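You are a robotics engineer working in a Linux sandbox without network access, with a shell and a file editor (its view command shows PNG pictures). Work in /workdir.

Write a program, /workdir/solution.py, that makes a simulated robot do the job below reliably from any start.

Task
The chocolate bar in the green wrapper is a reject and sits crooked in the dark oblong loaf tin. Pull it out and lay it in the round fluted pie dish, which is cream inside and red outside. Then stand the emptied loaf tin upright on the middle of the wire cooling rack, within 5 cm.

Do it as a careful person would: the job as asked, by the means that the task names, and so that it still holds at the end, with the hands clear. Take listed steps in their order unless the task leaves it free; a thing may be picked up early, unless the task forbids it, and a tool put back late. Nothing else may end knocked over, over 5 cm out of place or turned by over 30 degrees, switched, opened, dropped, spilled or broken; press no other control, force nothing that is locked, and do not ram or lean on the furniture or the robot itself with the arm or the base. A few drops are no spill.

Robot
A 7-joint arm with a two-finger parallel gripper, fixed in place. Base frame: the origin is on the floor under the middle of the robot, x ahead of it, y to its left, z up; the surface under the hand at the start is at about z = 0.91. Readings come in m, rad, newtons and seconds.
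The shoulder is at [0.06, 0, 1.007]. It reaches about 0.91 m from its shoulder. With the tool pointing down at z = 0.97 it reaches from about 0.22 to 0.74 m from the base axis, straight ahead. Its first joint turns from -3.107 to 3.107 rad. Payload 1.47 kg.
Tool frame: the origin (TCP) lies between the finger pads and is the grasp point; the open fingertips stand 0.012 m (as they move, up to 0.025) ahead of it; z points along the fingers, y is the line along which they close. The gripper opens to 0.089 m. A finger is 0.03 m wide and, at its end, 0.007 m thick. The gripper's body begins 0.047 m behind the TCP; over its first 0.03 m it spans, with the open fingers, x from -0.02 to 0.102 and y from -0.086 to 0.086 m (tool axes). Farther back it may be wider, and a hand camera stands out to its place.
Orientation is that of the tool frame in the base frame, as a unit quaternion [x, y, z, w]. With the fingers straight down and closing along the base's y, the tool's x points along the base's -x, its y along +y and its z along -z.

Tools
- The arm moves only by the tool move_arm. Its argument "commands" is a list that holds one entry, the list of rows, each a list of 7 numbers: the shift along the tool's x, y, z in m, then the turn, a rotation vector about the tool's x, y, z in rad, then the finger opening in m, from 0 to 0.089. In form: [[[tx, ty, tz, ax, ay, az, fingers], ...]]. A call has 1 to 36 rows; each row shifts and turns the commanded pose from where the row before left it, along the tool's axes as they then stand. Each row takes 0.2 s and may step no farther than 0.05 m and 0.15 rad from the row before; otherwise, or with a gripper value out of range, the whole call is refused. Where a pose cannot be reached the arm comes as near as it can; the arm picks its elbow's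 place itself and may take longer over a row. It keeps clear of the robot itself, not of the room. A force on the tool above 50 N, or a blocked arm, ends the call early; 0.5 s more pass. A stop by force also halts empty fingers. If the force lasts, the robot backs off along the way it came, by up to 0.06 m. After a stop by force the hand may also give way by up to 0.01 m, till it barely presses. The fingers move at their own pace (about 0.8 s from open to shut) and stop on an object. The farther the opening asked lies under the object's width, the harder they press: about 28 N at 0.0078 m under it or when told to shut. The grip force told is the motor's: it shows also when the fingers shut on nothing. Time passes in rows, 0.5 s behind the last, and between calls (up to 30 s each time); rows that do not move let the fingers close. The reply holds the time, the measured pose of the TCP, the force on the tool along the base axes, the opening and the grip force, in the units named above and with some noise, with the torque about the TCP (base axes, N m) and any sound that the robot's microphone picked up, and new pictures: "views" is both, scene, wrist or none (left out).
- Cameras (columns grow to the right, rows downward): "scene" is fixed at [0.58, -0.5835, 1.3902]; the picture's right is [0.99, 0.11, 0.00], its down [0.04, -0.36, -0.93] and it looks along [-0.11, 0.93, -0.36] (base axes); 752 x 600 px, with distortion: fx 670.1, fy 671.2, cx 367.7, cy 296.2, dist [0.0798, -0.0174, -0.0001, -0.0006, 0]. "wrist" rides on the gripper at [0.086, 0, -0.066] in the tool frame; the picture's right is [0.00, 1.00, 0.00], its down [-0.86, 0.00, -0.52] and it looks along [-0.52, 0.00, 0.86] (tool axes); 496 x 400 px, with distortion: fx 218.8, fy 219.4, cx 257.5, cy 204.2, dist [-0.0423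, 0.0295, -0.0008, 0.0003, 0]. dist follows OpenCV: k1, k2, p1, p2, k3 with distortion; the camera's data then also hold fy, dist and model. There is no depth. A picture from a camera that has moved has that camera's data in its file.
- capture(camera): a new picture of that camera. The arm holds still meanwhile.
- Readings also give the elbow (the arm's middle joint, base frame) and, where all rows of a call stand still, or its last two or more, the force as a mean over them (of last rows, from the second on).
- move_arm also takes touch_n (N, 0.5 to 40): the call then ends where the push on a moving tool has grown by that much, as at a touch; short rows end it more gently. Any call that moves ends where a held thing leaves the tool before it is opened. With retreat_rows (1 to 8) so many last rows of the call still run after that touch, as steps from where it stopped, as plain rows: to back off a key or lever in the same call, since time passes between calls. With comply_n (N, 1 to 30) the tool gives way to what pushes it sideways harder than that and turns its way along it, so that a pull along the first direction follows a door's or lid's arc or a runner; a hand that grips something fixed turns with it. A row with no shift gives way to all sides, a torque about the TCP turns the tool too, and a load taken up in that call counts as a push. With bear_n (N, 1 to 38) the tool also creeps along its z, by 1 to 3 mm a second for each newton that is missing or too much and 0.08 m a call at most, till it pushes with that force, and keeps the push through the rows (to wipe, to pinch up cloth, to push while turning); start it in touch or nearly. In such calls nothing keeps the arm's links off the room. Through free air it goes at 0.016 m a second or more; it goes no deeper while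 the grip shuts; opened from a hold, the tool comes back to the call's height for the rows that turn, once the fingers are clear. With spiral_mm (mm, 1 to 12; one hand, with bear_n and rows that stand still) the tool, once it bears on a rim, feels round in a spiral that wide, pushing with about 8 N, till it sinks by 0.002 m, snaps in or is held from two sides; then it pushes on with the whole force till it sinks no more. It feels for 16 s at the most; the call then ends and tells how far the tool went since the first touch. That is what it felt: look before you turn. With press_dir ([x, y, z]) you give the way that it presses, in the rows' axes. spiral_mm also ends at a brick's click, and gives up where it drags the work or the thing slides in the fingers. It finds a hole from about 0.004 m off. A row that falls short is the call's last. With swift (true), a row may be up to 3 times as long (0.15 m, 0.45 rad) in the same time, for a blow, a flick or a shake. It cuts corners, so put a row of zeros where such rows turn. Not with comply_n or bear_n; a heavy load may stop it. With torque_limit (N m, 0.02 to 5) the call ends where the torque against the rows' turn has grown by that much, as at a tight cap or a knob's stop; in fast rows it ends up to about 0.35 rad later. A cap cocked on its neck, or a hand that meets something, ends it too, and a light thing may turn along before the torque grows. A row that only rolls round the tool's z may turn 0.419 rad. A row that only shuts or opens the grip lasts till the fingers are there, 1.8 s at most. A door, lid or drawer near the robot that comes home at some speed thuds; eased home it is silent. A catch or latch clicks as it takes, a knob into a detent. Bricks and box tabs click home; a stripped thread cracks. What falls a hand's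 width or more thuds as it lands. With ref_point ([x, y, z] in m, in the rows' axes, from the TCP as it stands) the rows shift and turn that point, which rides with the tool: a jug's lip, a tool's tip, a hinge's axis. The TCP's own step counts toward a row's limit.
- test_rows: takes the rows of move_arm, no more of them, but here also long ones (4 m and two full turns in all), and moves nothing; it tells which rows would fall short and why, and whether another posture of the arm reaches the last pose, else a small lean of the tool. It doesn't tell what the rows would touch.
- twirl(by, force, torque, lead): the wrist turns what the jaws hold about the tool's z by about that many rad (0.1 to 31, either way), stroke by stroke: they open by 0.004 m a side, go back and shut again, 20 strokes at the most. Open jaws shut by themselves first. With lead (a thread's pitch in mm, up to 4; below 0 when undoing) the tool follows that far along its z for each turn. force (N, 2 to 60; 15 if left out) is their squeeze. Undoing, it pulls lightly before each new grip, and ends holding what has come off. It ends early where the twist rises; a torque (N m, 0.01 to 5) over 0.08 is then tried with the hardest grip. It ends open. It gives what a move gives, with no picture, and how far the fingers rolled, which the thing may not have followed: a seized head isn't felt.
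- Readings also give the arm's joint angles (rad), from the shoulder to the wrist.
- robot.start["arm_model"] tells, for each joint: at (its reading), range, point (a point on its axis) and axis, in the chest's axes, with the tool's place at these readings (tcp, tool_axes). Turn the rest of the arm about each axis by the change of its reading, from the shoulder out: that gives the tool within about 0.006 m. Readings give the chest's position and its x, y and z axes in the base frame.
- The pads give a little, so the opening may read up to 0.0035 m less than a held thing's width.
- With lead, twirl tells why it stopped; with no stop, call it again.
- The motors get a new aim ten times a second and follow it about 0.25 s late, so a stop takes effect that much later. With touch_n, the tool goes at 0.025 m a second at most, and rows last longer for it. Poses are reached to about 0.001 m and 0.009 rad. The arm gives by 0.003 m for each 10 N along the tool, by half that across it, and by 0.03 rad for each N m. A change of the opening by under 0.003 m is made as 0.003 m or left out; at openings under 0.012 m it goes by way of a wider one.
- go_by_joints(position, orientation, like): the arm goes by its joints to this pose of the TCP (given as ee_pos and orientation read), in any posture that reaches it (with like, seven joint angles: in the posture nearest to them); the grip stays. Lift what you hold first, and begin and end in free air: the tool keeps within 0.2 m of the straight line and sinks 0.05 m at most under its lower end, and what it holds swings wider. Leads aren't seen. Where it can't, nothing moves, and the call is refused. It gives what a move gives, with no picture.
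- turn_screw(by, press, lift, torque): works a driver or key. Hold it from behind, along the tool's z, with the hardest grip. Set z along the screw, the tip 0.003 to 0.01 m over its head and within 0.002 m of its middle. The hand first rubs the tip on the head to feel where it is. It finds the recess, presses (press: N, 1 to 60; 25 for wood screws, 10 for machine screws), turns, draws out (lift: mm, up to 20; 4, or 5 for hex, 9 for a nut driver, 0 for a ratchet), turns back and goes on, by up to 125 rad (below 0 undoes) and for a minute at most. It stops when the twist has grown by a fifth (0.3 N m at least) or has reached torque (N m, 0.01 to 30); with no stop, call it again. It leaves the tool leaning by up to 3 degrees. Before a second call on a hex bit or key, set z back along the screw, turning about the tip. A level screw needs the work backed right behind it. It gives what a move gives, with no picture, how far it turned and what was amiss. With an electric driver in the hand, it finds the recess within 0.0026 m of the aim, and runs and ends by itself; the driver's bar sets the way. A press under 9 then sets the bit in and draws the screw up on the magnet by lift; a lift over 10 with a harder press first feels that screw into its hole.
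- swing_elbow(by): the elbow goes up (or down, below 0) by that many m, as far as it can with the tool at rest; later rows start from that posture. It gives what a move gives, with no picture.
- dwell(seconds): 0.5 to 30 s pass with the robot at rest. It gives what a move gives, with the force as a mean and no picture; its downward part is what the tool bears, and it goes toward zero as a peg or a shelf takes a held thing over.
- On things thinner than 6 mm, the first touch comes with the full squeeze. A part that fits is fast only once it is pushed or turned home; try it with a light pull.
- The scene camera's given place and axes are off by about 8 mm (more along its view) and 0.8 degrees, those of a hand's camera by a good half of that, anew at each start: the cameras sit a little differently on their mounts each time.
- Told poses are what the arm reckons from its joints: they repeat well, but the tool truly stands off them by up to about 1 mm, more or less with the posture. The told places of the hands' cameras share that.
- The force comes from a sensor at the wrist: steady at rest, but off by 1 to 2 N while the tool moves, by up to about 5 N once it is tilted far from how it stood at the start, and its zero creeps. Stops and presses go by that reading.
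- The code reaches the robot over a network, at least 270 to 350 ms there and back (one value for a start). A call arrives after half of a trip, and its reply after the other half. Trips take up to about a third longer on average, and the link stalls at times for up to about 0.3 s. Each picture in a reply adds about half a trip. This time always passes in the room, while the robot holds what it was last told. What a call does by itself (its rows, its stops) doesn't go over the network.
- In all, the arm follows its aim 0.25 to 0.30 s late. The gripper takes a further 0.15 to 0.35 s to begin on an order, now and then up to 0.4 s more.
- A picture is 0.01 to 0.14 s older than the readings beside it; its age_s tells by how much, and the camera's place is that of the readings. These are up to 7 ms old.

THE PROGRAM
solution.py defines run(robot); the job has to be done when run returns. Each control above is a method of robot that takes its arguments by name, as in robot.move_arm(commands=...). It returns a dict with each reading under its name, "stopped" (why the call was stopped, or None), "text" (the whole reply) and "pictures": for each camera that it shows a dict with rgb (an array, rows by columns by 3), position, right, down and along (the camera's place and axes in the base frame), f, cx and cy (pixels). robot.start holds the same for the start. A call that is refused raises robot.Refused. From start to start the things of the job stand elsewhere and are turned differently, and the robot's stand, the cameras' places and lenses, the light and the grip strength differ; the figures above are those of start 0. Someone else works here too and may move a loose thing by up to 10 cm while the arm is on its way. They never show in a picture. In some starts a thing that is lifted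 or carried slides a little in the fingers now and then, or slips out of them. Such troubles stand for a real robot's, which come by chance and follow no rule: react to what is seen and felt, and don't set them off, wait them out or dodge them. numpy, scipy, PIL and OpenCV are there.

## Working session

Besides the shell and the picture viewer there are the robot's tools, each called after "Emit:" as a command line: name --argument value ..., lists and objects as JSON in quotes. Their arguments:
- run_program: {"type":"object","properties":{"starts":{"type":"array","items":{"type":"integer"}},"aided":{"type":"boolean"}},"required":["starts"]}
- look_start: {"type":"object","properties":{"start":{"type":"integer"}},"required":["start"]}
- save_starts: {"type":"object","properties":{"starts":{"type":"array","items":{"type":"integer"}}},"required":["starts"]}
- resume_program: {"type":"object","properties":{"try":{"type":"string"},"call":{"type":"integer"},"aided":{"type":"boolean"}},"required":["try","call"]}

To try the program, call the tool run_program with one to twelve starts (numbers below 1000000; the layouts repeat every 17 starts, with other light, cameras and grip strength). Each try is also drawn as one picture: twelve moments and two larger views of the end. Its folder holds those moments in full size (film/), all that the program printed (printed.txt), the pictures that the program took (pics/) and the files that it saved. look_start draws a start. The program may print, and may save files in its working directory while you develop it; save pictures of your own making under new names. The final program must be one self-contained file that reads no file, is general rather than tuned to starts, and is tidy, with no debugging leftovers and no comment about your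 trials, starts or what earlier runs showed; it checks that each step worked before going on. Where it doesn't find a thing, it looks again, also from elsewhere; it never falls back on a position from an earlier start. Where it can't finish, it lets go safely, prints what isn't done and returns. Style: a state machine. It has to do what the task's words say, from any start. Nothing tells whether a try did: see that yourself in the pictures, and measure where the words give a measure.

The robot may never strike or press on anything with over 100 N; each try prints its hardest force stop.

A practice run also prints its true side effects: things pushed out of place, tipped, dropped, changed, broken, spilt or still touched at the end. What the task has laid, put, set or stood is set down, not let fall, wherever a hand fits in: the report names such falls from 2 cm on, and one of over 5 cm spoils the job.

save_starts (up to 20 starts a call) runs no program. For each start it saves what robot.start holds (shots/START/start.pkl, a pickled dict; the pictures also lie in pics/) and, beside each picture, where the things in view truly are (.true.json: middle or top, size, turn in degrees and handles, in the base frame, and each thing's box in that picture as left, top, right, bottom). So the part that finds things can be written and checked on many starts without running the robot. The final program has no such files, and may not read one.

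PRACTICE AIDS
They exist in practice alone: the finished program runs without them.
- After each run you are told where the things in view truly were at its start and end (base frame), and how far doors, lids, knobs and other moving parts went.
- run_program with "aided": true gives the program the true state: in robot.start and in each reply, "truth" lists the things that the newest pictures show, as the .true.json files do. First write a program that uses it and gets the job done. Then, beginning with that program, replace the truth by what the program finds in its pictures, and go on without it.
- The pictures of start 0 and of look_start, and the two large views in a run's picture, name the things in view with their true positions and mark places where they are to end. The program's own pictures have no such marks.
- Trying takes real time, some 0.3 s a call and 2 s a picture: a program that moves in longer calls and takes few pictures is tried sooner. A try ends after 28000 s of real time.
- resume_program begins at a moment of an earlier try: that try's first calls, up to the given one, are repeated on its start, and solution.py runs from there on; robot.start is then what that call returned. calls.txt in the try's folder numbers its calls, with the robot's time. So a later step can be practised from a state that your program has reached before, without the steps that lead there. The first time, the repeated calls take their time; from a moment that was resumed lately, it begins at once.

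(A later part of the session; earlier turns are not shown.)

```bash
cd /workdir/runs && cut -c1-200 009_start163/out.txt | awk '/== TAKE_BAR/{f=1} f' | head -90
```

```text
== TAKE_BAR
    bar_grip (array([ 0.    ,  0.    , -0.0064,  0.    ,  0.3491, -0.    ]), 0.089)
  open 0.089 0.0888 None
  go True [-0.  0. -0.  1.  2. -1.]  t47.2 j[ 1.04  0.03 -0.01  1.56  0.11  1.83  0.37] F[-0.3, 0.0, 0.4] w0.0888 
  travel True [0.2479 0.3654 1.1121] [1.02 0.03 0.   1.56 0.   1.83 0.36] t47.2 j[ 1.04  0.03 -0.01  1.56  0.11  1.83  0.37] F[-0.3, 0.0, 0.4] w0.0888 
  go True [-0.  1.  0.  4. -6.  5.]  t49.6 j[ 1.04 -0.07  0.01  1.87  0.11  1.61  0.36] F[-0.3, -0.1, 0.3] w0.0888 
  pic 12 wrist
    fit_bar 0.74 (0.2098 0.3363 0.9625 h38.7 t36.9) 
  go True [-0. -0.  0. -7. -2.  1.]  t52.5 j[ 1.04 -0.09  0.01  1.98  0.12  1.53  0.35] F[-0.3, -0.2, 0.3] w0.0888 
  go True [-0. -1.  0.  5.  0.  0.] 4 t55.6 j[ 1.04 -0.11  0.03  2.13  0.13  1.39  0.35] F[-0.2, -0.1, 0.5] w0.0888 
  open 0.0 0.0756 None
== CARRY_BAR
  go False [-10.  -0. -35.  -4.   5.   1.]  t60.3 j[ 1.03 -0.14  0.04  2.    0.13  1.55  0.37] F[-0.2, -0.1, 0.1] w0.0648 stopped in row 8: the held thing left the tool; the commande
  open 0.089 0.0888 None
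  go True [ 0. -0.  1.  0.  0. -0.]  t66.0 j[ 1.   -0.04  0.03  1.64  0.12  1.81  0.37] F[-0.4, -0.4, 0.5] w0.0888 
  open 0.089 0.0888 None
== INSPECT_BAR
  go True [ 0.  0. -0.  0.  0. -0.]  t69.7 j[ 1.   -0.03  0.04  1.61  0.12  1.84  0.38] F[-0.7, -0.3, 0.4] w0.0888 
  travel True [0.2647 0.5581 1.2124] [1.26 0.35 0.   0.95 0.   1.59 0.37] t71.5 j[ 1.25  0.36  0.02  0.94 -0.1   1.6   0.36] F[0.4, 0.2, 0.1] w0.0888 
  pic 13 wrist
   search pie dish 1 0.78 (0.3050 0.6100 0.9100 h0.0 t0.0)
    fit_dish 1.00 (0.3062 0.6100 0.9100 h0.0 t0.0) 
  travel True [0.1662 0.2867 1.1224] [ 1.32 -0.78  0.    2.31  0.    1.36  0.46] t75.1 j[ 1.23 -0.78  0.04  2.31 -0.08  1.36  0.42] F[0.4, 0.2, -0.2] w0.0888 
  pic 14 wrist
  pic 15 wrist
  go True [-1.  0. -0. -1.  2. -0.]  t78.7 j[ 1.24 -0.66  0.19  2.24 -0.03  1.33  0.55] F[0.1, 0.1, 0.0] w0.0888 
  pic 16 wrist
    fit_bar 0.89 (0.2112 0.3360 0.9643 h38.9 t36.2) 
  travel True [0.1712 0.3184 1.1624] [ 1.4  -0.59  0.    2.07  0.    1.48  0.86] t81.8 j[ 1.28 -0.59  0.06  2.07 -0.16  1.47  0.81] F[0.8, 0.3, 0.0] w0.0888 
  pic 17 wrist
   search loaf tin 1 0.64 (0.2300 0.3500 0.9100 h128.0 t0.0)
    fit_tin 0.68 (0.2281 0.3509 0.9100 h128.5 t0.0) 
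== TAKE_BAR
    bar_grip (array([ 0.    ,  0.    , -0.0064,  0.    ,  0.3491, -0.    ]), 0.089)
  open 0.089 0.0888 None
  travel True [0.2469 0.3643 1.1134] [1.03 0.01 0.   1.58 0.   1.82 0.36] t87.2 j[ 1.05  0.02 -0.02  1.55  0.11  1.84  0.36] F[-0.3, -0.1, 0.7] w0.0888 
  go True [ 0.  0. -1.  1. -5.  6.]  t89.7 j[ 1.05 -0.09  0.    1.9   0.1   1.59  0.36] F[-0.4, -0.3, 0.6] w0.0888 
  pic 18 wrist
    fit_bar 0.72 (0.2109 0.3362 0.9637 h38.8 t36.0) 
  go True [-0.  0.  0.  8.  2. -0.]  t92.8 j[ 1.05 -0.1   0.01  1.98  0.11  1.52  0.36] F[-0.5, -0.3, 0.5] w0.0888 
  go True [ 1.  0. -1. -3.  0. -7.] 4 t95.9 j[ 1.04 -0.12  0.02  2.14  0.12  1.38  0.36] F[-0.4, -0.6, 0.5] w0.0888 
  open 0.0 0.0756 None
== CARRY_BAR
  go True [ 0. -0.  1. -2. -1.  2.]  t101.9 j[ 1.03 -0.15  0.04  1.92  0.12  1.64  0.38] F[-0.4, -0.4, -1.0] w0.0756 
  go True [-0. -0. -0. -2.  0.  3.]  t106.3 j[ 1.11  0.37  0.13  1.44 -0.17  1.    0.37] F[0.3, 0.3, -1.3] w0.0756 
  pic 19 wrist
    fit_bar 0.98 (0.3072 0.6107 1.0444 h53.2 t5.7) 
    fit_dish 0.86 (0.3054 0.6095 0.9100 h0.0 t0.0) 
    share 0.000
== LAY_BAR
  go True [-0. -0. -1. -2.  0.  3.]  t109.8 j[ 1.1   0.39  0.13  1.58 -0.19  0.85  0.4 ] F[0.3, 0.5, -1.3] w0.0756 
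  pic 20 wrist
    share 0.006
  go False [-11.   1.  30.   2.   1.  -1.] 4 t115.2 j[ 1.11  0.44  0.12  1.66 -0.22  0.73  0.43] F[0.3, 0.0, 0.5] w0.0756 stopped in row 20: the force on the tool changed by as much 
  open 0.089 0.0888 None
  go True [ 0.  0.  1.  0. -0. -0.]  t120.0 j[ 1.1   0.27  0.15  1.65 -0.18  0.9   0.41] F[0.5, 0.5, -0.1] w0.0888 
  open 0.089 0.0888 None
== INSPECT_BAR
  go True [ 0. -1.  0.  0. -0. -0.]  t124.1 j[ 1.1   0.27  0.17  1.37 -0.17  1.17  0.37] F[0.2, 0.5, -0.4] w0.0888 
  travel True [0.2649 0.5592 1.2124] [1.26 0.36 0.   0.94 0.   1.6  0.37] t125.8 j[ 1.25  0.36  0.02  0.93 -0.1   1.6   0.36] F[0.2, 0.3, 0.0] w0.0888 
  pic 21 wrist
   search pie dish 1 0.70 (0.3050 0.6100 0.9100 h0.0 t0.0)
    fit_dish 1.00 (0.3063 0.6097 0.9100 h0.0 t0.0) 
  travel True [0.265  0.5602 1.1224] [1.26 0.22 0.   1.4  0.   1.27 0.37] t128.2 j[ 1.23  0.22  0.03  1.4  -0.11  1.28  0.39] F[0.3, 0.2, -0.3] w0.0888 
  pic 22 wrist
  pic 23 wrist
  go True [-0. -1. -0. -0. -0. -0.]  t131.7 j[ 1.14  0.14 -0.01  1.5  -0.07  1.24  0.26] F[0.1, 0.4, -0.1] w0.0888 
  pic 24 wrist
    fit_bar 0.97 (0.3069 0.6112 0.9226 h52.4 t5.4) 
    fit_bar 0.92 (0.3071 0.6112 0.9212 h52.5 t0.0) 
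== INSPECT_TIN
  travel True [0.5299 0.2088 1.2506] [ 0.48 -0.08  0.    1.44  0.    1.39  0.4 ] t135.3 j[ 0.39 -0.07  0.07  1.44 -0.11  1.39  0.39] F[0.7, 0.8, 0.2] w0.0888 
  pic 25 wrist
   search cooling rack 1 0.82 (0.6400 0.2350 0.9100 h135.0 t0.0)
  travel True [0.1836 0.3028 1.1624] [ 1.28 -0.67  0.    2.14  0.    1.43  0.45] t138.6 j[ 1.2  -0.67  0.04  2.14 -0.08  1.43  0.41] F[0.4, 0.1, -0.2] w0.0888 
  pic 26 wrist
   search loaf tin 1 0.62 (0.2300 0.3500 0.9100 h128.0 t0.0)
    fit_tin 0.69 (0.2282 0.3508 0.9100 h128.6 t0.0) 
== TAKE_TIN
  open 0.045 0.0452 None
  travel True [0.136  0.2773 1.1133] [ 1.58 -0.89  0.    2.43  0.    1.36  2.47] t145.5 j[ 1.39 -0.9   0.09  2.41 -0.22  1.34  2.38] F[0.6, 0.7, -0.2] w0.0452 
  go True [-0. -1.  0.  6.  5. -2.] None t148.1 j[ 1.35 -0.84  0.04  2.65 -0.26  1.04  2.38] F[0.3, 0.8, -0.4] w0.0452 
  pic 27 wrist
    share 0.000
  go True [-0.  0. -0. -2.  1. -4.] 5 t152.7 j[ 1.3  -0.71  0.01  2.76 -0.33  0.78  2.41] F[0.4, 0.6, -0.3] w0.0452 
  pic 28 wrist
    share 0.003
  open 0.0 0.01 None
== CARRY_TIN
  go True [ 0.  0.  2. -8.  2.  3.]  t161.6 j[ 1.33 -0.75  0.01  2.58 -0.28  1.01  2.35] F[0.6, 0.7, -4.4] w0.0104 
```

```bash
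cd /workdir/runs && cut -c1-200 009_start164/out.txt | awk '/== TAKE_BAR/{f=1} f' | head -220
```

```text
== TAKE_BAR
    bar_grip (array([ 0.    ,  0.    , -0.0022,  0.    ,  0.    ,  0.    ]), 0.089)
  open 0.089 0.0888 None
  go True [ 1. -0. -0.  8. -1.  4.]  t50.7 j[ 1.37  0.13 -0.02  1.62 -0.54  1.7   2.09] F[1.1, -0.2, -0.3] w0.0888 
  travel True [0.2856 0.4056 1.0862] [1.37 0.12 0.   1.64 0.   1.69 2.07] t50.7 j[ 1.37  0.13 -0.02  1.62 -0.54  1.7   2.09] F[1.1, -0.2, -0.3] w0.0888 
  go True [-1.  0.  0. -6. -7.  3.]  t53.0 j[ 1.31  0.06 -0.05  1.87 -0.57  1.48  2.11] F[1.0, 0.1, -0.4] w0.0888 
  pic 12 wrist
    fit_bar 0.88 (0.3524 0.3489 0.9625 h-42.0 t35.6) 
  go True [ 0. -0.  0. -8.  4. -6.]  t56.0 j[ 1.29  0.06 -0.06  1.93 -0.58  1.42  2.13] F[1.2, 0.1, -0.5] w0.0888 
  go True [-0.  0. -1.  8.  3.  6.] 4 t59.3 j[ 1.24  0.08 -0.09  2.02 -0.6   1.3   2.12] F[1.1, 0.1, -0.6] w0.0888 
  open 0.0 0.0756 None
== CARRY_BAR
  go False [ 1. -0. -0. -5. -4. -4.]  t64.6 j[ 1.24  0.01 -0.06  1.86 -0.59  1.51  2.02] F[0.8, 0.1, -0.7] w0.0603 stopped in row 12: the held thing left the tool; the command
  open 0.089 0.0888 None
  go True [-0. -0. -0. -0.  0.  0.]  t70.2 j[ 1.29  0.09  0.01  1.56 -0.57  1.76  2.  ] F[1.0, -0.1, -0.6] w0.0888 
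  open 0.089 0.0888 None
== INSPECT_BAR
  travel True [0.1373 0.5535 1.2063] [1.58 0.27 0.   1.08 0.   1.65 2.09] t73.4 j[ 1.69  0.27 -0.16  1.07 -0.26  1.64  2.02] F[0.2, -0.4, -0.4] w0.0888 
  pic 13 wrist
   search pie dish 1 0.74 (0.2150 0.5950 0.9100 h0.0 t0.0)
    fit_dish 0.99 (0.2137 0.5936 0.9100 h0.0 t0.0) 
  travel True [0.3297 0.4104 1.1224] [1.1  0.24 0.   1.29 0.   1.8  2.31] t76.7 j[ 1.13  0.24 -0.04  1.28 -0.19  1.8   2.28] F[0.5, -0.2, 0.0] w0.0888 
  pic 14 wrist
  pic 15 wrist
  go True [-1. -0. -0. -0. -0. -0.]  t81.0 j[ 1.18  0.05  0.01  1.52 -0.18  1.78  2.4 ] F[0.3, 0.0, -0.1] w0.0888 
  pic 16 wrist
    fit_bar 0.94 (0.3522 0.3489 0.9615 h138.2 t34.7) 
  travel True [0.3109 0.4242 1.1624] [1.15 0.31 0.   1.06 0.   1.95 2.31] t84.4 j[ 1.15  0.31 -0.01  1.06 -0.21  1.95  2.26] F[0.3, -0.1, 0.0] w0.0888 
  pic 17 wrist
   search loaf tin 1 0.63 (0.3400 0.3700 0.9100 h47.0 t0.0)
    fit_tin 0.71 (0.3363 0.3635 0.9100 h47.8 t0.0) 
== TAKE_BAR
    bar_grip (array([ 0.    ,  0.    , -0.0022, -0.    ,  0.    , -3.1416]), 0.089)
  open 0.089 0.0888 None
  go True [-1.  0.  0. -4.  2. -1.]  t91.2 j[ 1.26  0.12  0.08  1.62 -0.54  1.7   2.09] F[0.8, 0.1, -0.3] w0.0888 
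  travel True [0.2866 0.4054 1.0867] [1.36 0.12 0.   1.63 0.   1.69 2.06] t91.2 j[ 1.26  0.12  0.08  1.62 -0.54  1.7   2.09] F[0.8, 0.1, -0.3] w0.0888 
  go True [ 0. -0. -0. 10. -3. -1.]  t93.5 j[ 1.2   0.08  0.05  1.85 -0.56  1.5   2.11] F[1.2, 0.0, -0.3] w0.0888 
  pic 18 wrist
    fit_bar 0.89 (0.3521 0.3485 0.9624 h138.0 t35.4) 
  go True [-1. -0.  0.  1.  1. -2.]  t96.5 j[ 1.18  0.07  0.04  1.91 -0.58  1.44  2.12] F[1.0, 0.0, -0.4] w0.0888 
  go True [ 0.  1.  0. -2. -1.  4.] 4 t99.7 j[ 1.14  0.08  0.01  2.03 -0.61  1.3   2.13] F[0.8, -0.1, -0.6] w0.0888 
  open 0.0 0.0756 None
== CARRY_BAR
  go True [-0. -0. -0. -0.  0.  0.]  t105.7 j[ 1.14  0.01  0.04  1.85 -0.58  1.51  2.01] F[1.0, 0.1, -1.5] w0.0756 
  go True [-0.  0.  0. -5.  0. -4.]  t110.1 j[ 1.26  0.51  0.09  1.12 -0.05  1.5   1.86] F[0.2, -0.4, -0.8] w0.0756 
  pic 19 wrist
    fit_bar 0.97 (0.2139 0.5935 1.0473 h150.3 t6.1) 
    fit_dish 0.65 (0.2116 0.5937 0.9100 h0.0 t0.0) 
    share 0.000
== LAY_BAR
  go True [-0.  0.  0. -1. -1.  7.]  t113.5 j[ 1.25  0.5   0.09  1.31 -0.05  1.33  1.85] F[-0.1, -0.2, -0.8] w0.0756 
  pic 20 wrist
    share 0.004
  go False [ 0.  0. 32.  2.  1. -0.] 4 t118.9 j[ 1.25  0.52  0.09  1.44 -0.05  1.19  1.86] F[0.1, -0.2, 0.5] w0.0756 stopped in row 20: the force on the tool changed by as much 
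  open 0.089 0.0883 None
  go True [-0. -0. -0. -2. -1.  0.]  t123.8 j[ 1.25  0.5   0.1   1.2  -0.05  1.44  1.85] F[-0.2, 0.0, 0.4] w0.0883 
  open 0.089 0.0883 None
== INSPECT_BAR
  go True [ 1.  0.  0. -2. -1.  0.]  t128.0 j[ 1.28  0.7   0.1   0.58 -0.07  1.85  1.85] F[-0.1, -0.3, 0.3] w0.0883 
  travel True [0.1374 0.5534 1.2063] [1.58 0.27 0.   1.08 0.   1.65 2.09] t129.7 j[ 1.67  0.27 -0.14  1.08 -0.26  1.64  2.02] F[0.2, -0.5, 0.2] w0.0883 
  pic 21 wrist
   search pie dish 1 0.68 (0.2150 0.5950 0.9100 h0.0 t0.0)
    fit_dish 0.98 (0.2135 0.5936 0.9100 h0.0 t0.0) 
  travel True [0.1554 0.5927 1.1248] [1.52 0.4  0.   1.11 0.   1.54 2.33] t131.9 j[ 1.62  0.4  -0.16  1.11 -0.18  1.54  2.29] F[0.0, -0.2, 0.0] w0.0883 
  pic 22 wrist
  pic 23 wrist
  go True [ 1. -0.  1. -3.  4.  4.]  t135.5 j[ 1.71  0.18 -0.12  1.45 -0.24  1.44  2.42] F[0.4, -0.4, 0.3] w0.0883 
  pic 24 wrist
    fit_bar 0.99 (0.2154 0.5946 0.9210 h-28.6 t4.7) 
    fit_bar 0.96 (0.2159 0.5947 0.9192 h-28.4 t0.0) 
== INSPECT_TIN
  go True [-0.  0. -0.  0. -0.  0.]  t139.6 j[ 1.7   0.19 -0.12  1.41 -0.24  1.47  2.42] F[0.4, -0.5, 0.1] w0.0883 
  travel True [0.4566 0.2525 1.2594] [0.72 0.1  0.   1.1  0.   1.86 2.39] t142.6 j[ 0.75  0.1  -0.04  1.1  -0.27  1.86  2.31] F[0.5, 0.0, 0.1] w0.0883 
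  pic 25 wrist
   search cooling rack 1 0.69 (0.5300 0.2250 0.9100 h49.0 t0.0)
  travel True [0.3113 0.424  1.1624] [1.15 0.31 0.   1.06 0.   1.95 2.31] t145.2 j[ 1.16  0.32 -0.02  1.06 -0.2   1.95  2.26] F[0.2, 0.1, 0.2] w0.0883 
  pic 26 wrist
   search loaf tin 1 0.73 (0.3400 0.3700 0.9100 h47.0 t0.0)
    fit_tin 0.82 (0.3365 0.3636 0.9100 h47.8 t0.0) 
== TAKE_TIN
  open 0.045 0.0444 None
  travel True [0.4239 0.2845 1.1133] [ 0.45  0.04  0.    1.6   0.    1.65 -0.37] t153.5 j[ 0.43  0.05  0.04  1.57  0.37  1.67 -0.36] F[-0.5, 0.1, 0.8] w0.0444 
  go True [-0.  1. -0.  0.  0. -3.] None t156.0 j[ 0.47 -0.    0.08  1.88  0.39  1.4  -0.38] F[-0.4, -0.3, 0.7] w0.0444 
  pic 27 wrist
    share 0.000
  go True [-0. -0. -0.  8.  1.  7.] 5 t160.6 j[ 0.5   0.01  0.12  2.05  0.41  1.2  -0.4 ] F[-0.7, -0.2, 0.6] w0.0444 
  pic 28 wrist
    share 0.000
  open 0.0 0.0099 None
== CARRY_TIN
  go True [ 0. -1. -0. -8. -3.  1.]  t168.7 j[ 0.48 -0.03  0.12  1.91  0.4   1.38 -0.34] F[-0.2, -0.1, -3.3] w0.0099 
  pic 29 wrist
    share 0.104
    hang [ 0.0006  0.2013 -3.7992] [0.0029 0.0032] 0.10411848245080138
== SET_TIN
  go False [-1. 24. 57. -6.  4.  2.] 7 t173.6 j[ 0.48 -0.02  0.12  1.94  0.4   1.34 -0.36] F[-1.0, -0.2, -1.9] w0.0099 stopped in row 9: the force on the tool changed by as much a
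  open 0.045 0.0456 None
  go True [ 1. -0.  1.  0. -0.  0.]  t178.7 j[ 0.44  0.01  0.08  1.68  0.38  1.59 -0.34] F[-0.4, 0.2, 0.7] w0.0452 
  open 0.089 0.0888 None
== INSPECT_TIN
  go True [-0.  0.  0.  0. -0.  0.]  t183.3 j[ 0.44  0.02  0.08  1.61  0.38  1.64 -0.33] F[-0.8, 0.1, 0.6] w0.0888 
  travel True [0.4819 0.1805 1.2624] [ 0.34 -0.11  0.    1.37  0.    1.63 -0.4 ] t185.5 j[ 0.34 -0.11  0.    1.38  0.11  1.62 -0.38] F[-0.1, -0.4, 0.2] w0.0888 
  pic 30 wrist
   search cooling rack 1 0.65 (0.5300 0.2200 0.9100 h49.0 t0.0)
  travel True [0.3141 0.3022 1.1624] [ 0.8  -0.45  0.    1.99  0.    1.35 -0.42] t189.3 j[ 0.86 -0.45 -0.04  1.99  0.09  1.35 -0.4 ] F[0.0, -0.3, 0.3] w0.0888 
  pic 31 wrist
   search loaf tin 1 0.55 (0.3350 0.3300 0.9622 h56.0 t0.0)
    fit_tin 0.85 (0.3466 0.3530 0.9100 h48.6 t0.0) 
== TAKE_TIN
  open 0.045 0.0448 None
  travel True [0.435  0.2749 1.1133] [ 0.42  0.07  0.    1.57  0.    1.67 -0.41] t194.6 j[ 0.27  0.08  0.17  1.53  0.36  1.69 -0.39] F[-0.4, 0.1, 0.8] w0.0448 
  go True [ 1.  0. -1.  4.  0.  2.] None t197.1 j[ 0.31  0.01  0.21  1.87  0.38  1.41 -0.42] F[-0.4, -0.2, 0.8] w0.0448 
  pic 32 wrist
    share 0.006
  go True [-0.  0.  0.  4.  0.  2.] 5 t201.6 j[ 0.34  0.03  0.25  2.03  0.4   1.22 -0.43] F[-0.6, -0.1, 1.0] w0.0448 
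  pic 33 wrist
    share 0.003
  open 0.0 0.0099 None
== CARRY_TIN
  go True [ -1.  -0.   0. -12.   1.  -2.]  t209.7 j[ 0.33 -0.01  0.24  1.88  0.4   1.41 -0.37] F[-0.6, 0.0, -2.9] w0.0099 
  pic 34 wrist
    share 0.000
    hang [-0.0067  0.1986 -3.9048] [0.0928 0.0053] 0.0
== SET_TIN
  go False [ -0.   5.   9.   2. -13.   7.] 7 t218.4 j[ 0.34  0.02  0.25  2.05  0.42  1.2  -0.44] F[-0.7, -0.1, -1.8] w0.0104 stopped in row 28: the force on the tool changed by as much 
  open 0.045 0.0448 None
  go True [-0. -0. -0.  0.  0.  2.]  t223.4 j[ 0.3   0.02  0.21  1.8   0.37  1.47 -0.41] F[-0.4, -0.2, 0.9] w0.0448 
  open 0.089 0.0883 None
== INSPECT_TIN
  go True [ 1. -0.  0.  0.  0.  0.]  t227.8 j[ 0.29  0.04  0.21  1.59  0.37  1.66 -0.34] F[-0.4, 0.1, 0.6] w0.0883 
  travel True [0.4815 0.1759 1.2624] [ 0.33 -0.12  0.    1.38  0.    1.63 -0.4 ] t229.2 j[ 0.37 -0.12 -0.03  1.38  0.1   1.62 -0.38] F[0.4, -0.3, 0.2] w0.0883 
  pic 35 wrist
   search cooling rack 1 0.65 (0.5300 0.2200 0.9100 h49.0 t0.0)
  travel True [0.3224 0.2936 1.1624] [ 0.77 -0.45  0.    1.99  0.    1.36 -0.42] t232.1 j[ 0.85 -0.46 -0.04  2.    0.08  1.35 -0.4 ] F[0.0, -0.4, 0.3] w0.0883 
  pic 36 wrist
   search loaf tin 1 0.68 (0.4050 0.4200 0.9097 h49.0 t0.0)
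    fit_tin 1.00 (0.4040 0.4202 0.9100 h49.6 t0.0) 
  travel True [0.3793 0.3596 1.1624] [ 0.79 -0.17  0.    1.74  0.    1.32 -0.39] t234.8 j[ 0.85 -0.16 -0.04  1.73  0.1   1.33 -0.4 ] F[0.3, -0.4, 0.3] w0.0883 
  pic 37 wrist
   search loaf tin 1 0.92 (0.4050 0.4200 0.9100 h50.0 t0.0)
    fit_tin 1.00 (0.4041 0.4201 0.9100 h49.5 t0.0) 
== TAKE_TIN
  open 0.045 0.0448 None
  travel True [0.4938 0.3436 1.1133] [ 0.49  0.42  0.    1.1   0.    1.76 -0.36] t241.1 j[ 0.35  0.44  0.22  1.06  0.3   1.77 -0.26] F[-0.3, 0.0, 0.8] w0.0448 
  go True [ 0. -0. -0. -0.  1. -1.] None t244.4 j[ 0.38  0.33  0.24  1.48  0.31  1.46 -0.31] F[-0.4, -0.1, 0.9] w0.0448 
  pic 38 wrist
    share 0.000
  go True [-0.  0. -0. -0.  1. -1.] 5 t248.9 j[ 0.41  0.32  0.26  1.67  0.33  1.26 -0.32] F[-0.3, 0.0, 0.7] w0.0448 
  pic 39 wrist
    share 0.000
  open 0.0 0.0099 None
== CARRY_TIN
  go True [-0.  0.  1. -5. -4.  3.]  t257.0 j[ 0.4   0.3   0.26  1.51  0.32  1.44 -0.27] F[-0.3, -0.1, -3.3] w0.0099 
  pic 40 wrist
    share 0.000
    hang [ 0.0073 -0.1897 -3.9998] [-0.0034 -0.0092] 0.0
  go True [-1. -0. -0. -0.  2.  0.]  t261.9 j[ 0.34  0.3   0.23  1.5   0.32  1.48 -0.35] F[-0.5, 0.1, -3.1] w0.0099 
  pic 41 wrist
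    share 0.000
    hang [-0.2982  0.1993 -3.7992] [0.004 0.017] 0.0
  go True [ 0. -0.  0. -1.  2.  3.]  t266.7 j[ 0.28  0.31  0.2   1.48  0.31  1.52 -0.43] F[-0.3, 0.0, -3.0] w0.0099 
  pic 42 wrist
    share 0.000
    hang [-0.1982 -0.0007 -3.6992] [0.0015 0.0096] 0.0
  go True [ 0. -0. -0. -1. -7.  2.]  t271.5 j[ 0.22  0.33  0.17  1.44  0.3   1.55 -0.5 ] F[-0.6, 0.1, -3.2] w0.0099 
  pic 43 wrist
    share 0.000
    hang [-0.197  -0.0073 -3.597 ] [0.0008 0.0154] 0.0
  go True [-1. -1.  0. -1.  6. -1.]  t276.3 j[ 0.17  0.39  0.14  1.35  0.28  1.62 -0.56] F[-0.5, 0.0, -3.3] w0.0099 
  pic 44 wrist
    share 0.000
    hang [-0.2001 -0.007  -4.    ] [-0.0042  0.0034] 0.0
  go True [ 1.  0.  0. -0. -3. -1.]  t281.1 j[ 0.12  0.44  0.12  1.27  0.27  1.67 -0.63] F[-0.4, 0.1, -3.1] w0.0099 
  pic 45 wrist
    share 0.000
    hang [-0.0961 -0.0058 -3.6983] [0.0002 0.0058] 0.0
    share 0.000
== SET_TIN
  go False [-1. 11. 26. -0.  0.  0.] 7 t288.5 j[ 0.12  0.44  0.12  1.42  0.27  1.53 -0.67] F[-0.8, -0.1, -1.1] w0.0099 stopped in row 21: the force on the tool changed by as much 
  open 0.045 0.0444 None
  go True [ 0. -0. -0.  1. -2.  0.]  t294.0 j[ 0.08  0.57  0.12  0.98  0.26  1.84 -0.62] F[-0.5, 0.2, 0.7] w0.0444 
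  open 0.089 0.0888 None
== INSPECT_TIN
  go True [ 0.  0. -1. -1. -3.  1.]  t298.7 j[ 0.1   0.84  0.14  0.36  0.26  2.17 -0.52] F[-0.5, 0.1, 0.7] w0.0888 
  travel True [0.4967 0.1636 1.2624] [ 0.24 -0.03  0.    1.28  0.    1.7  -0.78] t301.0 j[ 0.29 -0.03 -0.04  1.27  0.19  1.7  -0.74] F[0.0, -0.3, 0.5] w0.0888 
  pic 46 wrist
   search cooling rack 1 0.42 (0.5300 0.2200 0.9100 h50.0 t0.0)
  travel True [0.5149 0.1564 1.1624] [ 0.2  -0.06  0.    1.6   0.    1.49 -1.13] t303.8 j[ 0.27 -0.06 -0.06  1.6   0.24  1.49 -1.13] F[0.1, -0.2, 0.0] w0.0888 
  pic 47 wrist
   search loaf tin 1 0.62 (0.5300 0.2200 0.9279 h50.0 t0.0)
    fit_tin 0.90 (0.5287 0.2200 0.9280 h49.1 t0.0) 
== INSPECT_BAR
  travel True [0.2576 0.5202 1.2065] [ 1.07  0.22  0.    1.15  0.    1.6  -1.46] t307.7 j[ 0.91  0.22  0.21  1.15  0.25  1.59 -1.4 ] F[-0.3, -0.3, 0.7] w0.0888 
  pic 48 wrist
   search pie dish 1 0.71 (0.2150 0.5900 0.9100 h0.0 t0.0)
    fit_dish 1.00 (0.2134 0.5935 0.9100 h0.0 t0.0) 
  travel True [0.2689 0.5563 1.1224] [ 1.1   0.43  0.    1.07  0.    1.61 -1.41] t309.8 j[ 1.03  0.43  0.11  1.06  0.22  1.6  -1.38] F[-0.1, -0.4, 0.8] w0.0888 
  pic 49 wrist
  pic 50 wrist
  go True [-1.  1. -1.  2. -1.  2.]  t314.0 j[ 1.01  0.13  0.12  1.48  0.25  1.48 -1.39] F[-0.2, -0.1, 1.1] w0.0888 
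  pic 51 wrist
    fit_bar 0.96 (0.2153 0.5943 0.9202 h151.4 t5.9) 
    fit_bar 0.96 (0.2153 0.5940 0.9189 h151.5 t0.0) 
```

View /workdir/runs/009_start164/film.png

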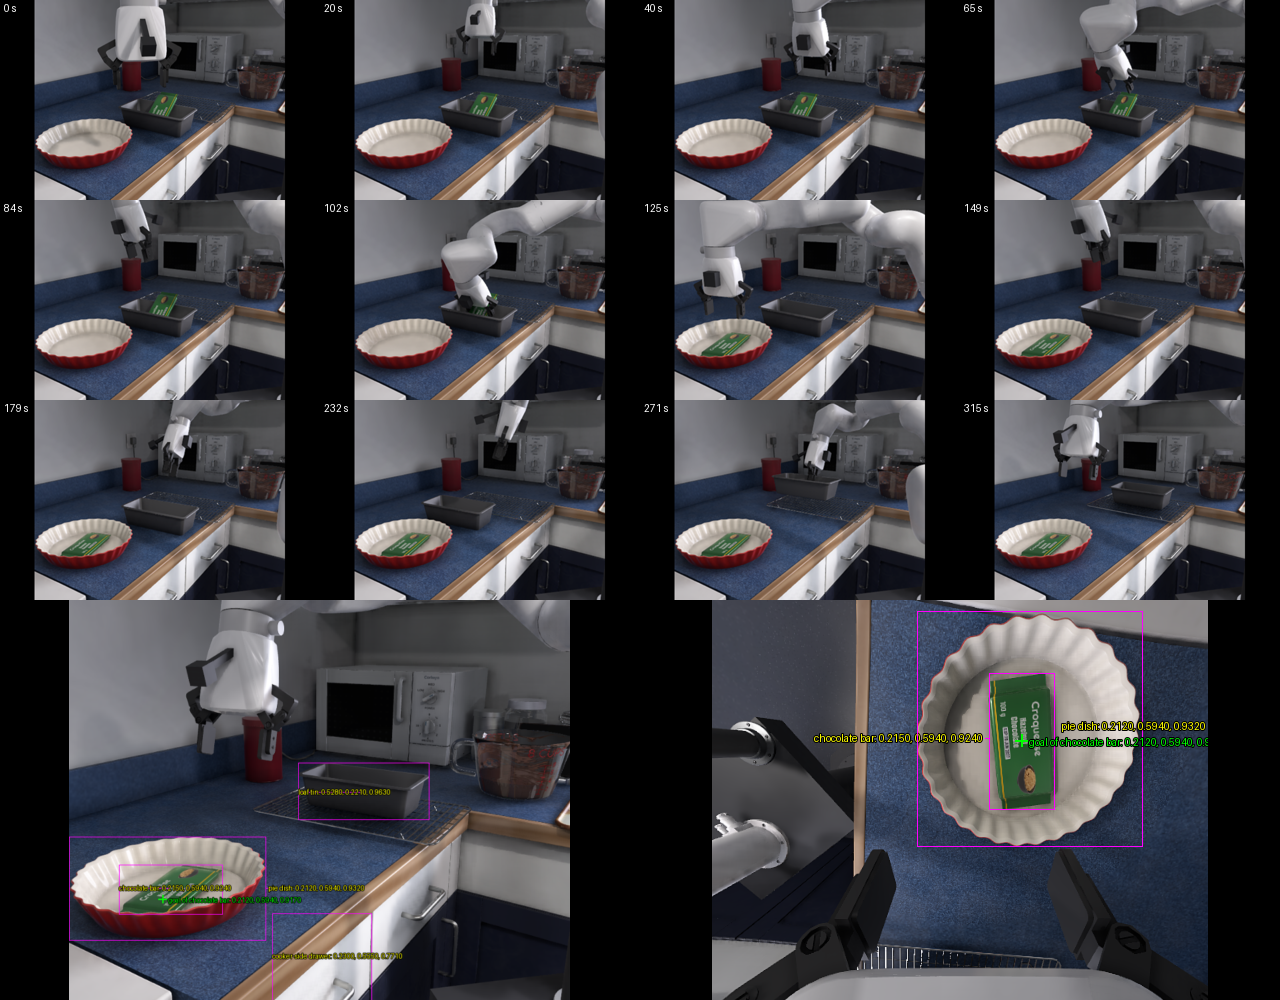

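```bash
cd /workdir/runs && for s in 166 169; do echo "#### $s"; cut -c1-170 009_start$s/out.txt | awk '/== TAKE_TIN/{f=1} f' | grep -v "pic " | head -60; done
```

```text
#### 166
== TAKE_TIN
  open 0.045 0.0452 None
  travel True [0.4736 0.3246 1.1133] [ 0.47  0.19  0.    1.44  0.    1.57 -0.13] t100.4 j[ 0.23  0.2   0.29  1.41  0.34  1.58 -0.09] F[-0.3, 0.2, -0.4] w0.0452 
  go True [ 0. -0.  0. -0.  2. -2.] None t102.8 j[ 0.27  0.17  0.32  1.7   0.36  1.31 -0.12] F[-0.4, -0.3, -0.6] w0.0452 
    share 0.000
  go True [-1.  1. -1. -3. -5.  2.] 5 t107.2 j[ 0.31  0.21  0.34  1.85  0.37  1.1  -0.13] F[0.0, 0.0, -0.7] w0.0452 
    share 0.000
  open 0.0 0.0099 None
== CARRY_TIN
  go True [ 1. -0.  1.  1.  2. -0.]  t114.8 j[ 0.31  0.16  0.34  1.7   0.36  1.28 -0.07] F[-0.2, -0.1, -4.7] w0.0099 
    share 0.000
    hang [-0.2031 -0.2949 -3.8993] [-0.01  -0.003] 0.00015554821022340613
  go True [ -0.  -0.   0. -10.   3.   5.]  t119.4 j[ 0.26  0.12  0.3   1.76  0.39  1.24 -0.01] F[-0.2, -0.1, -4.4] w0.0099 
    share 0.000
    hang [-0.2161 -0.1994 -3.7001] [-0.0075  0.0007] 0.00043039361452382814
  go True [-0. -0. -0.  2.  0. -0.]  t124.0 j[0.23 0.08 0.26 1.81 0.39 1.18 0.09] F[0.2, -0.3, -4.2] w0.0099 
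    share 0.000
    hang [ 0.0638 -0.2868 -3.4992] [0.0045 0.0055] 0.0
  go True [-0. -0.  0.  1. -2. -2.]  t128.6 j[0.19 0.06 0.22 1.85 0.4  1.13 0.18] F[0.2, -0.4, -4.1] w0.0099 
    share 0.000
    hang [ 0.2454 -0.5806 -3.3995] [ 0.0117 -0.006 ] 0.0
  go True [ 0.  0. -0.  2. -3. -2.]  t133.1 j[0.17 0.04 0.19 1.87 0.39 1.07 0.29] F[0.4, -0.5, -3.7] w0.0099 
    share 0.000
    hang [ 0.2267 -0.5682 -3.    ] [0.021  0.0071] 0.0001178735609602766
  go True [-0. -1. -0. -3.  4.  1.]  t137.9 j[0.14 0.05 0.16 1.87 0.38 1.03 0.39] F[0.8, -0.7, -4.0] w0.0099 
    share 0.000
    hang [ 0.526  -0.761  -3.1994] [ 0.0329 -0.0015] 0.0
  go True [ 0. -0.  0.  2. -3. -1.]  t142.5 j[0.13 0.06 0.14 1.87 0.35 0.97 0.54] F[0.5, -0.8, -3.6] w0.0099 
    share 0.000
    hang [ 0.5108 -0.743  -2.9998] [0.0394 0.0179] 0.0
  go True [ 0. -0. -0. -0.  0.  0.]  t147.4 j[0.13 0.05 0.13 1.77 0.33 1.08 0.57] F[0.6, -0.8, -4.0] w0.0099 
  go True [-0.  0. -0. -2.  0.  0.]  t150.3 j[0.11 0.12 0.09 1.71 0.24 0.99 0.87] F[0.8, -1.0, -3.7] w0.0099 
== SET_TIN
  go False [-1. 10. 26. -0. -0. -0.] 7 t159.4 j[0.11 0.17 0.09 1.91 0.29 0.74 0.8 ] F[0.0, -1.1, -1.3] w0.0099 stopped in row 15: the force on the tool changed by as much
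  open 0.045 0.0445 None
  go True [ 0. -0.  1.  1.  1. -2.]  t164.6 j[0.08 0.02 0.07 1.85 0.28 0.96 0.81] F[1.1, -0.9, 0.2] w0.0445 
  open 0.089 0.0889 None
== INSPECT_TIN
  go True [-1.  0. -0. -0. -0. -0.]  t169.1 j[0.08 0.02 0.06 1.7  0.26 1.11 0.85] F[0.9, -1.1, 0.3] w0.0889 
  travel True [0.5747 0.2141 1.2536] [0.52 0.24 0.   1.01 0.   1.64 1.13] t171.1 j[ 0.53  0.23 -0.02  1.01 -0.27  1.63  1.07] F[1.0, -0.6, 0.6] w0.0889 
   search cooling rack 1 0.56 (0.6700 0.1900 0.9100 h135.0 t0.0)
  travel True [0.6018 0.2319 1.157 ] [0.53 0.28 0.   1.21 0.   1.47 1.45] t173.5 j[ 0.7   0.3  -0.23  1.2  -0.22  1.46  1.4 ] F[0.4, -0.6, 0.7] w0.0889 
   search loaf tin 1 0.76 (0.6700 0.1900 0.9277 h135.0 t0.0)
    fit_tin 0.73 (0.6717 0.1887 0.9280 h134.8 t0.0) 
== INSPECT_BAR
  travel True [0.2066 0.5757 1.1957] [1.46 0.21 0.   1.26 0.   1.37 1.47] t177.3 j[ 1.56  0.21 -0.14  1.25 -0.3   1.37  1.46] F[1.3, -1.2, 0.3] w0.0889 
   search pie dish 1 0.56 (0.3000 0.6450 0.9100 h0.0 t0.0)
    fit_dish 0.92 (0.2976 0.6443 0.9100 h0.0 t0.0) 
  travel True [0.2223 0.6193 1.1174] [1.43 0.47 0.   1.06 0.   1.44 1.43] t179.4 j[ 1.55  0.48 -0.2   1.04 -0.2   1.43  1.38] F[0.9, -0.5, 0.7] w0.0889 
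  go True [ 1.  0. -0.  0. -0.  0.]  t183.4 j[ 1.57  0.18 -0.2   1.5  -0.26  1.28  1.43] F[1.1, -0.7, 0.6] w0.0889 
    fit_bar 0.97 (0.2971 0.6429 0.9211 h115.0 t6.1) 
    fit_bar 0.97 (0.2966 0.6429 0.9203 h114.9 t0.0) 
#### 169
== TAKE_TIN
  open 0.045 0.0449 None
  travel True [0.4392 0.2714 1.1133] [ 0.4   0.03  0.    1.63  0.    1.61 -0.29] t106.5 j[ 0.25  0.03  0.17  1.6   0.38  1.62 -0.29] F[0.0, 0.8, 0.4] w0.0449 
  go True [ 0.  1. -0. -2.  3.  0.] None t109.0 j[ 0.29 -0.    0.22  1.89  0.4   1.36 -0.31] F[-0.2, 0.4, 0.6] w0.0449 
    share 0.000
  go True [ 0. -1. -0. -2.  3.  0.] 5 t113.4 j[ 0.32  0.02  0.25  2.05  0.43  1.17 -0.33] F[0.1, 0.6, 0.4] w0.0449 
    share 0.000
  open 0.0 0.0101 None
== CARRY_TIN
  go True [-1.  0.  1. -5.  2. -4.]  t121.1 j[ 0.32 -0.02  0.24  1.9   0.41  1.35 -0.26] F[-0.1, 0.1, -3.4] w0.0101 
    share 0.000
    hang [-0.2012 -0.4009 -3.9986] [-0.0144 -0.0113] 0.0
  go True [-0. -0.  0. -2. -2.  6.]  t125.9 j[ 0.27 -0.01  0.21  1.89  0.42  1.3  -0.16] F[0.1, 0.8, -3.6] w0.0101 
    share 0.000
    hang [-0.3149  0.4315 -4.1006] [-0.0019  0.0115] 0.0
  go True [ 0. -1.  0. -2.  2. -4.]  t130.4 j[ 0.24  0.01  0.18  1.88  0.42  1.24 -0.02] F[-0.1, 0.6, -3.3] w0.0101 
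    share 0.000
    hang [-0.3314  0.3867 -3.7966] [-0.0062  0.016 ] 0.0
  go True [-0.  0. -0.  2.  2.  3.]  t135.0 j[0.22 0.05 0.15 1.85 0.41 1.17 0.12] F[0.0, 1.1, -3.2] w0.0101 
    share 0.000
    hang [-0.322   0.5578 -3.6964] [-0.0112  0.0277] 0.0
  go True [-0. -0.  0.  3. -3.  1.]  t139.6 j[0.21 0.09 0.13 1.81 0.39 1.1  0.28] F[-0.1, 1.0, -3.3] w0.0101 
    share 0.000
    hang [-0.7012  0.5514 -3.8972] [-0.0288  0.0177] 0.0
  go True [-1. -0.  1. -4.  2. -7.]  t144.3 j[0.2  0.14 0.1  1.76 0.37 1.04 0.45] F[-0.3, 0.7, -3.3] w0.0101 
    share 0.000
    hang [-0.7643  0.4657 -3.9966] [-0.0294  0.0061] 0.0
  go True [ 1. -1.  0. -3. -7.  2.]  t148.9 j[0.12 0.2  0.19 1.71 0.29 0.96 0.66] F[-0.4, 1.2, -3.6] w0.0101 
    share 0.000
    hang [-0.994   0.8764 -4.0019] [-0.0444  0.0086] 0.0
  go True [-0. -0. -0. -0.  0. -0.]  t153.9 j[0.12 0.19 0.18 1.61 0.27 1.07 0.69] F[-0.1, 0.6, -3.9] w0.0101 
  go True [ 0.  0. -1.  1.  4.  4.]  t156.4 j[0.14 0.29 0.15 1.49 0.21 1.05 0.9 ] F[-0.1, 0.8, -3.4] w0.0101 
== SET_TIN
  go False [ 0. 14. 29.  6. -2. -8.] 7 t164.9 j[0.15 0.32 0.15 1.68 0.23 0.82 0.86] F[-0.4, 0.9, -1.3] w0.0101 stopped in row 13: the force on the tool changed by as much
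  open 0.045 0.0445 None
  go True [ 0. -0.  0. -1. -2.  0.]  t169.8 j[0.12 0.19 0.14 1.62 0.24 1.02 0.86] F[-0.4, 1.1, 0.0] w0.0445 
  open 0.089 0.0889 None
== INSPECT_TIN
  go True [ 0.  0. -0. -1. -2.  0.]  t174.4 j[0.12 0.2  0.13 1.48 0.22 1.16 0.89] F[-0.4, 0.9, 0.0] w0.0889 
  travel True [0.5597 0.2559 1.239 ] [0.61 0.06 0.   1.35 0.   1.34 1.15] t176.3 j[ 0.75  0.06 -0.16  1.35 -0.29  1.35  1.14] F[-0.6, 0.8, 0.3] w0.0889 
   search cooling rack 1 0.55 (0.6950 0.2550 0.9100 h140.0 t0.0)
  travel True [0.6115 0.2779 1.1546] [0.57 0.31 0.   1.21 0.   1.36 1.1 ] t178.7 j[ 0.69  0.32 -0.17  1.2  -0.21  1.36  1.09] F[-0.6, 0.3, -0.1] w0.0889 
   search loaf tin 1 0.83 (0.6950 0.2600 0.9320 h140.0 t0.0)
    fit_tin 0.59 (0.6958 0.2583 0.9280 h139.8 t0.0) 
== INSPECT_BAR
  travel True [0.2077 0.5431 1.2041] [1.43 0.15 0.   1.28 0.   1.46 1.12] t182.5 j[ 1.53  0.15 -0.13  1.27 -0.25  1.45  1.1 ] F[-0.2, 0.7, 0.4] w0.0889 
   search pie dish 1 0.65 (0.2850 0.5950 0.9100 h0.0 t0.0)
    fit_dish 0.99 (0.2819 0.5976 0.9100 h0.0 t0.0) 
  travel True [0.2204 0.5796 1.1224] [1.4  0.36 0.   1.18 0.   1.47 1.08] t185.4 j[ 1.48  0.36 -0.12  1.18 -0.19  1.48  1.06] F[-0.7, 0.6, 0.0] w0.0889 
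  go True [ 0.  0. -1.  0.  0. -0.]  t189.6 j[ 1.44  0.12 -0.13  1.51 -0.22  1.38  1.03] F[-0.5, 0.6, 0.4] w0.0889 
    fit_bar 0.98 (0.2834 0.5990 0.9240 h175.9 t8.9) 
    fit_bar 0.95 (0.2830 0.5987 0.9220 h175.7 t0.0) 
```

```bash
cd /workdir/runs && for s in 165 167 168; do echo "#### $s"; cut -c1-170 009_start$s/out.txt | awk '/== INSPECT_TIN/{f=1} f' | head -32; done; grep -h hang 009*/out.txt | awk '{print $NF}' | sort -g | tail -12
```

```text
#### 165
== INSPECT_TIN
  go True [ 0.  0. -0. -0.  0.  0.]  t99.4 j[ 0.99  0.14  0.09  1.48  0.25  1.46 -2.43] F[0.3, 0.1, 0.3] w0.0886 
  travel True [0.5425 0.1405 1.2488] [ 0.13  0.04  0.    1.27  0.    1.62 -2.41] t101.8 j[-0.03  0.04  0.17  1.27  0.29  1.62 -2.35] F[-0.1, -0.1, 0.4] w0.0886 
  pic 19 wrist
   search cooling rack 1 0.71 (0.6200 0.2300 0.9100 h133.0 t0.0)
  travel True [0.3952 0.3758 1.1624] [ 0.71  0.27  0.    1.13  0.    1.86 -2.04] t105.8 j[ 0.59  0.28  0.17  1.13  0.2   1.86 -1.96] F[-0.1, 0.1, 0.7] w0.0886 
  pic 20 wrist
   search loaf tin 1 0.94 (0.3350 0.4000 0.9100 h54.0 t0.0)
    fit_tin 1.00 (0.3342 0.3997 0.9100 h54.9 t0.0) 
== TAKE_TIN
  open 0.045 0.0448 None
  travel True [0.4306 0.3319 1.1133] [ 0.53  0.19  0.    1.41  0.    1.7  -0.41] t112.9 j[ 0.38  0.2   0.2   1.38  0.34  1.71 -0.36] F[0.0, 0.0, 0.4] w0.0448 
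  go True [ 0. -1. -1.  1.  3. -2.] None t115.5 j[ 0.41  0.13  0.23  1.73  0.35  1.43 -0.4 ] F[0.0, 0.1, 0.6] w0.0448 
  pic 21 wrist
    share 0.152
  open 0.045 0.0448 None
  go True [-0.  1.  0.  0. -0. -0.]  t120.6 j[ 0.37  0.2   0.2   1.4   0.33  1.7  -0.37] F[-0.1, 0.1, 0.5] w0.0448 
  open 0.089 0.0889 None
== INSPECT_TIN
  go True [-0. -0. -1.  0. -0. -0.]  t125.0 j[ 0.37  0.21  0.21  1.38  0.33  1.71 -0.36] F[-0.2, -0.1, 0.5] w0.0889 
  travel True [0.5695 0.1883 1.2624] [ 0.3   0.24  0.    0.94  0.    1.71 -0.38] t127.3 j[ 0.26  0.24  0.07  0.94  0.08  1.71 -0.34] F[0.3, -0.2, 0.7] w0.0889 
  pic 22 wrist
   search cooling rack 1 0.76 (0.6200 0.2250 0.9100 h133.0 t0.0)
  travel True [0.3147 0.3372 1.1624] [ 0.86 -0.36  0.    1.92  0.    1.34 -0.41] t131.5 j[ 0.89 -0.36 -0.02  1.92  0.1   1.34 -0.41] F[-0.2, 0.2, 0.5] w0.0889 
  pic 23 wrist
   search loaf tin 1 0.81 (0.3950 0.4150 0.9100 h54.0 t0.0)
    fit_tin 0.98 (0.3951 0.4135 0.9100 h54.4 t0.0) 
  travel True [0.3707 0.3527 1.1624] [ 0.79 -0.2   0.    1.78  0.    1.32 -0.4 ] t134.0 j[ 0.85 -0.2  -0.05  1.77  0.09  1.32 -0.4 ] F[0.2, -0.3, 0.7] w0.0889 
  pic 24 wrist
   search loaf tin 1 0.90 (0.3950 0.4150 0.9100 h54.0 t0.0)
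    fit_tin 0.99 (0.3952 0.4132 0.9100 h54.5 t0.0) 
== TAKE_TIN
#### 167
== INSPECT_TIN
  travel True [0.4735 0.2048 1.2624] [ 0.31  0.03  0.    1.19  0.    1.81 -1.14] t94.6 j[ 0.29  0.03  0.03  1.18  0.25  1.81 -1.08] F[-0.2, 0.1, -0.2] w0.0887 
  pic 19 wrist
   search cooling rack 1 0.55 (0.4850 0.2700 0.9100 h52.0 t0.0)
  travel True [0.3316 0.3811 1.1624] [ 0.8  -0.03  0.    1.55  0.    1.6  -1.47] t98.6 j[ 0.52 -0.03  0.28  1.54  0.27  1.61 -1.47] F[0.0, 0.5, 0.2] w0.0887 
  pic 20 wrist
   search loaf tin 1 0.94 (0.2900 0.4300 0.9100 h45.0 t0.0)
    fit_tin 1.00 (0.2884 0.4310 0.9100 h45.0 t0.0) 
== TAKE_TIN
  open 0.045 0.0453 None
  travel True [0.3718 0.3476 1.1133] [ 0.62 -0.02  0.    1.69  0.    1.54 -0.15] t105.5 j[ 0.42 -0.01  0.21  1.66  0.4   1.56 -0.17] F[0.0, 0.2, -0.3] w0.0453 
  go True [ 0.  1.  0.  0. -0.  0.] None t108.0 j[ 0.46 -0.03  0.26  1.93  0.43  1.29 -0.19] F[-0.3, -0.6, 0.3] w0.0453 
  pic 21 wrist
    share 0.081
  open 0.045 0.0453 None
  go True [-0. -0. -0. -0. -0.  0.]  t113.2 j[ 0.42 -0.02  0.22  1.68  0.4   1.54 -0.18] F[0.3, -0.1, -0.5] w0.0453 
  open 0.089 0.0883 None
== INSPECT_TIN
  go True [ 0.  0. -0. -0. -0.  0.]  t117.5 j[ 0.42 -0.02  0.22  1.66  0.4   1.56 -0.17] F[0.1, -0.5, -0.1] w0.0883 
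  travel True [0.4426 0.2201 1.2624] [ 0.46 -0.17  0.    1.43  0.    1.63 -0.4 ] t119.8 j[ 0.44 -0.17  0.02  1.44  0.11  1.62 -0.39] F[-0.2, -0.1, 0.0] w0.0883 
  pic 22 wrist
   search cooling rack 1 0.51 (0.4850 0.2700 0.9100 h52.0 t0.0)
  travel True [0.2762 0.3666 1.1624] [ 0.97 -0.35  0.    1.91  0.    1.33 -0.41] t123.4 j[ 0.97 -0.35  0.01  1.91  0.11  1.34 -0.42] F[0.4, 0.2, -0.1] w0.0883 
  pic 23 wrist
   search loaf tin 1 0.80 (0.3500 0.4600 0.9100 h43.0 t0.0)
    fit_tin 0.92 (0.3515 0.4634 0.9100 h44.5 t0.0) 
  travel True [0.3346 0.4001 1.1624] [ 0.92 -0.15  0.    1.73  0.    1.32 -0.39] t126.8 j[ 0.93 -0.15 -0.01  1.72  0.1   1.33 -0.4 ] F[0.3, 0.2, -0.2] w0.0883 
  pic 24 wrist
   search loaf tin 1 0.90 (0.3500 0.4600 0.9100 h45.0 t0.0)
    fit_tin 0.99 (0.3514 0.4636 0.9100 h44.6 t0.0) 
== TAKE_TIN
  open 0.045 0.045 None
#### 168
== INSPECT_TIN
  go True [ 0. -1. -1.  0.  0. -0.]  t88.3 j[ 1.73  0.16  0.03  1.41 -0.23  1.64  2.4 ] F[0.1, 0.4, -0.3] w0.0888 
  travel True [0.4614 0.2916 1.2544] [0.8  0.11 0.   1.14 0.   1.76 2.12] t91.3 j[ 0.83  0.11 -0.04  1.13 -0.31  1.76  2.04] F[-0.1, 0.2, -0.3] w0.0888 
  pic 19 wrist
   search cooling rack 1 0.78 (0.5650 0.2750 0.9100 h50.0 t0.0)
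  travel True [0.3148 0.4667 1.1649] [1.19 0.32 0.   1.06 0.   1.8  2.33] t94.2 j[ 1.21  0.33 -0.03  1.06 -0.22  1.8   2.29] F[0.1, 0.1, -0.3] w0.0888 
  pic 20 wrist
   search loaf tin 1 0.94 (0.3600 0.4300 0.9100 h45.0 t0.0)
    fit_tin 1.00 (0.3595 0.4318 0.9100 h44.8 t0.0) 
== TAKE_TIN
  open 0.045 0.0452 None
  travel True [0.2765 0.5155 1.1133] [1.34 0.56 0.   0.86 0.   1.92 0.54] t101.6 j[ 1.36  0.59 -0.04  0.8  -0.35  1.95  0.44] F[-0.1, -0.3, 0.2] w0.0452 
  go True [ 0. -0. -1.  0. -2. -1.] None t104.1 j[ 1.3   0.39 -0.03  1.37 -0.34  1.58  0.52] F[-0.3, 0.0, 0.1] w0.0452 
  pic 21 wrist
    share 0.110
  open 0.045 0.0452 None
  go True [-0.  0. -0. -3.  2. -7.]  t109.1 j[ 1.35  0.56 -0.02  0.87 -0.35  1.91  0.47] F[-0.2, 0.0, -0.1] w0.0452 
  open 0.089 0.0888 None
== INSPECT_TIN
  go True [ 0. -0.  1.  0.  0. -0.]  t113.4 j[ 1.35  0.58 -0.02  0.82 -0.35  1.94  0.46] F[0.0, 0.0, -0.1] w0.0888 
  travel True [0.5008 0.2621 1.2624] [0.59 0.1  0.   1.13 0.   1.66 0.39] t116.1 j[ 0.77  0.1  -0.21  1.14 -0.07  1.66  0.35] F[0.2, 0.4, -0.1] w0.0888 
  pic 22 wrist
   search cooling rack 1 0.74 (0.5700 0.2800 0.9100 h50.0 t0.0)
  travel True [0.308  0.3914 1.1624] [ 1.06 -0.23  0.    1.8   0.    1.32  0.4 ] t120.0 j[ 0.98 -0.22  0.06  1.79 -0.09  1.32  0.39] F[0.4, 0.6, -0.2] w0.0888 
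  pic 23 wrist
   search loaf tin 1 0.70 (0.4100 0.4650 0.9100 h45.0 t0.0)
    fit_tin 1.00 (0.4137 0.4670 0.9100 h44.4 t0.0) 
  travel True [0.3604 0.4288 1.1624] [ 1.01 -0.02  0.    1.58  0.    1.33  0.38] t122.8 j[ 0.95 -0.02  0.05  1.58 -0.1   1.33  0.39] F[0.3, 0.2, -0.4] w0.0888 
  pic 24 wrist
   search loaf tin 1 0.91 (0.4100 0.4650 0.9100 h45.0 t0.0)
    fit_tin 1.00 (0.4136 0.4673 0.9100 h44.4 t0.0) 
== TAKE_TIN
0.0008792087121590568
0.0008856861047927696
0.0008950414702547885
0.001022515387854121
0.0010413537598878543
0.0010453942342487233
0.0011117399741267789
0.0012617929106650619
0.0012887895446948186
0.0014064155669010693
0.0014116373058998704
0.10411848245080138
```

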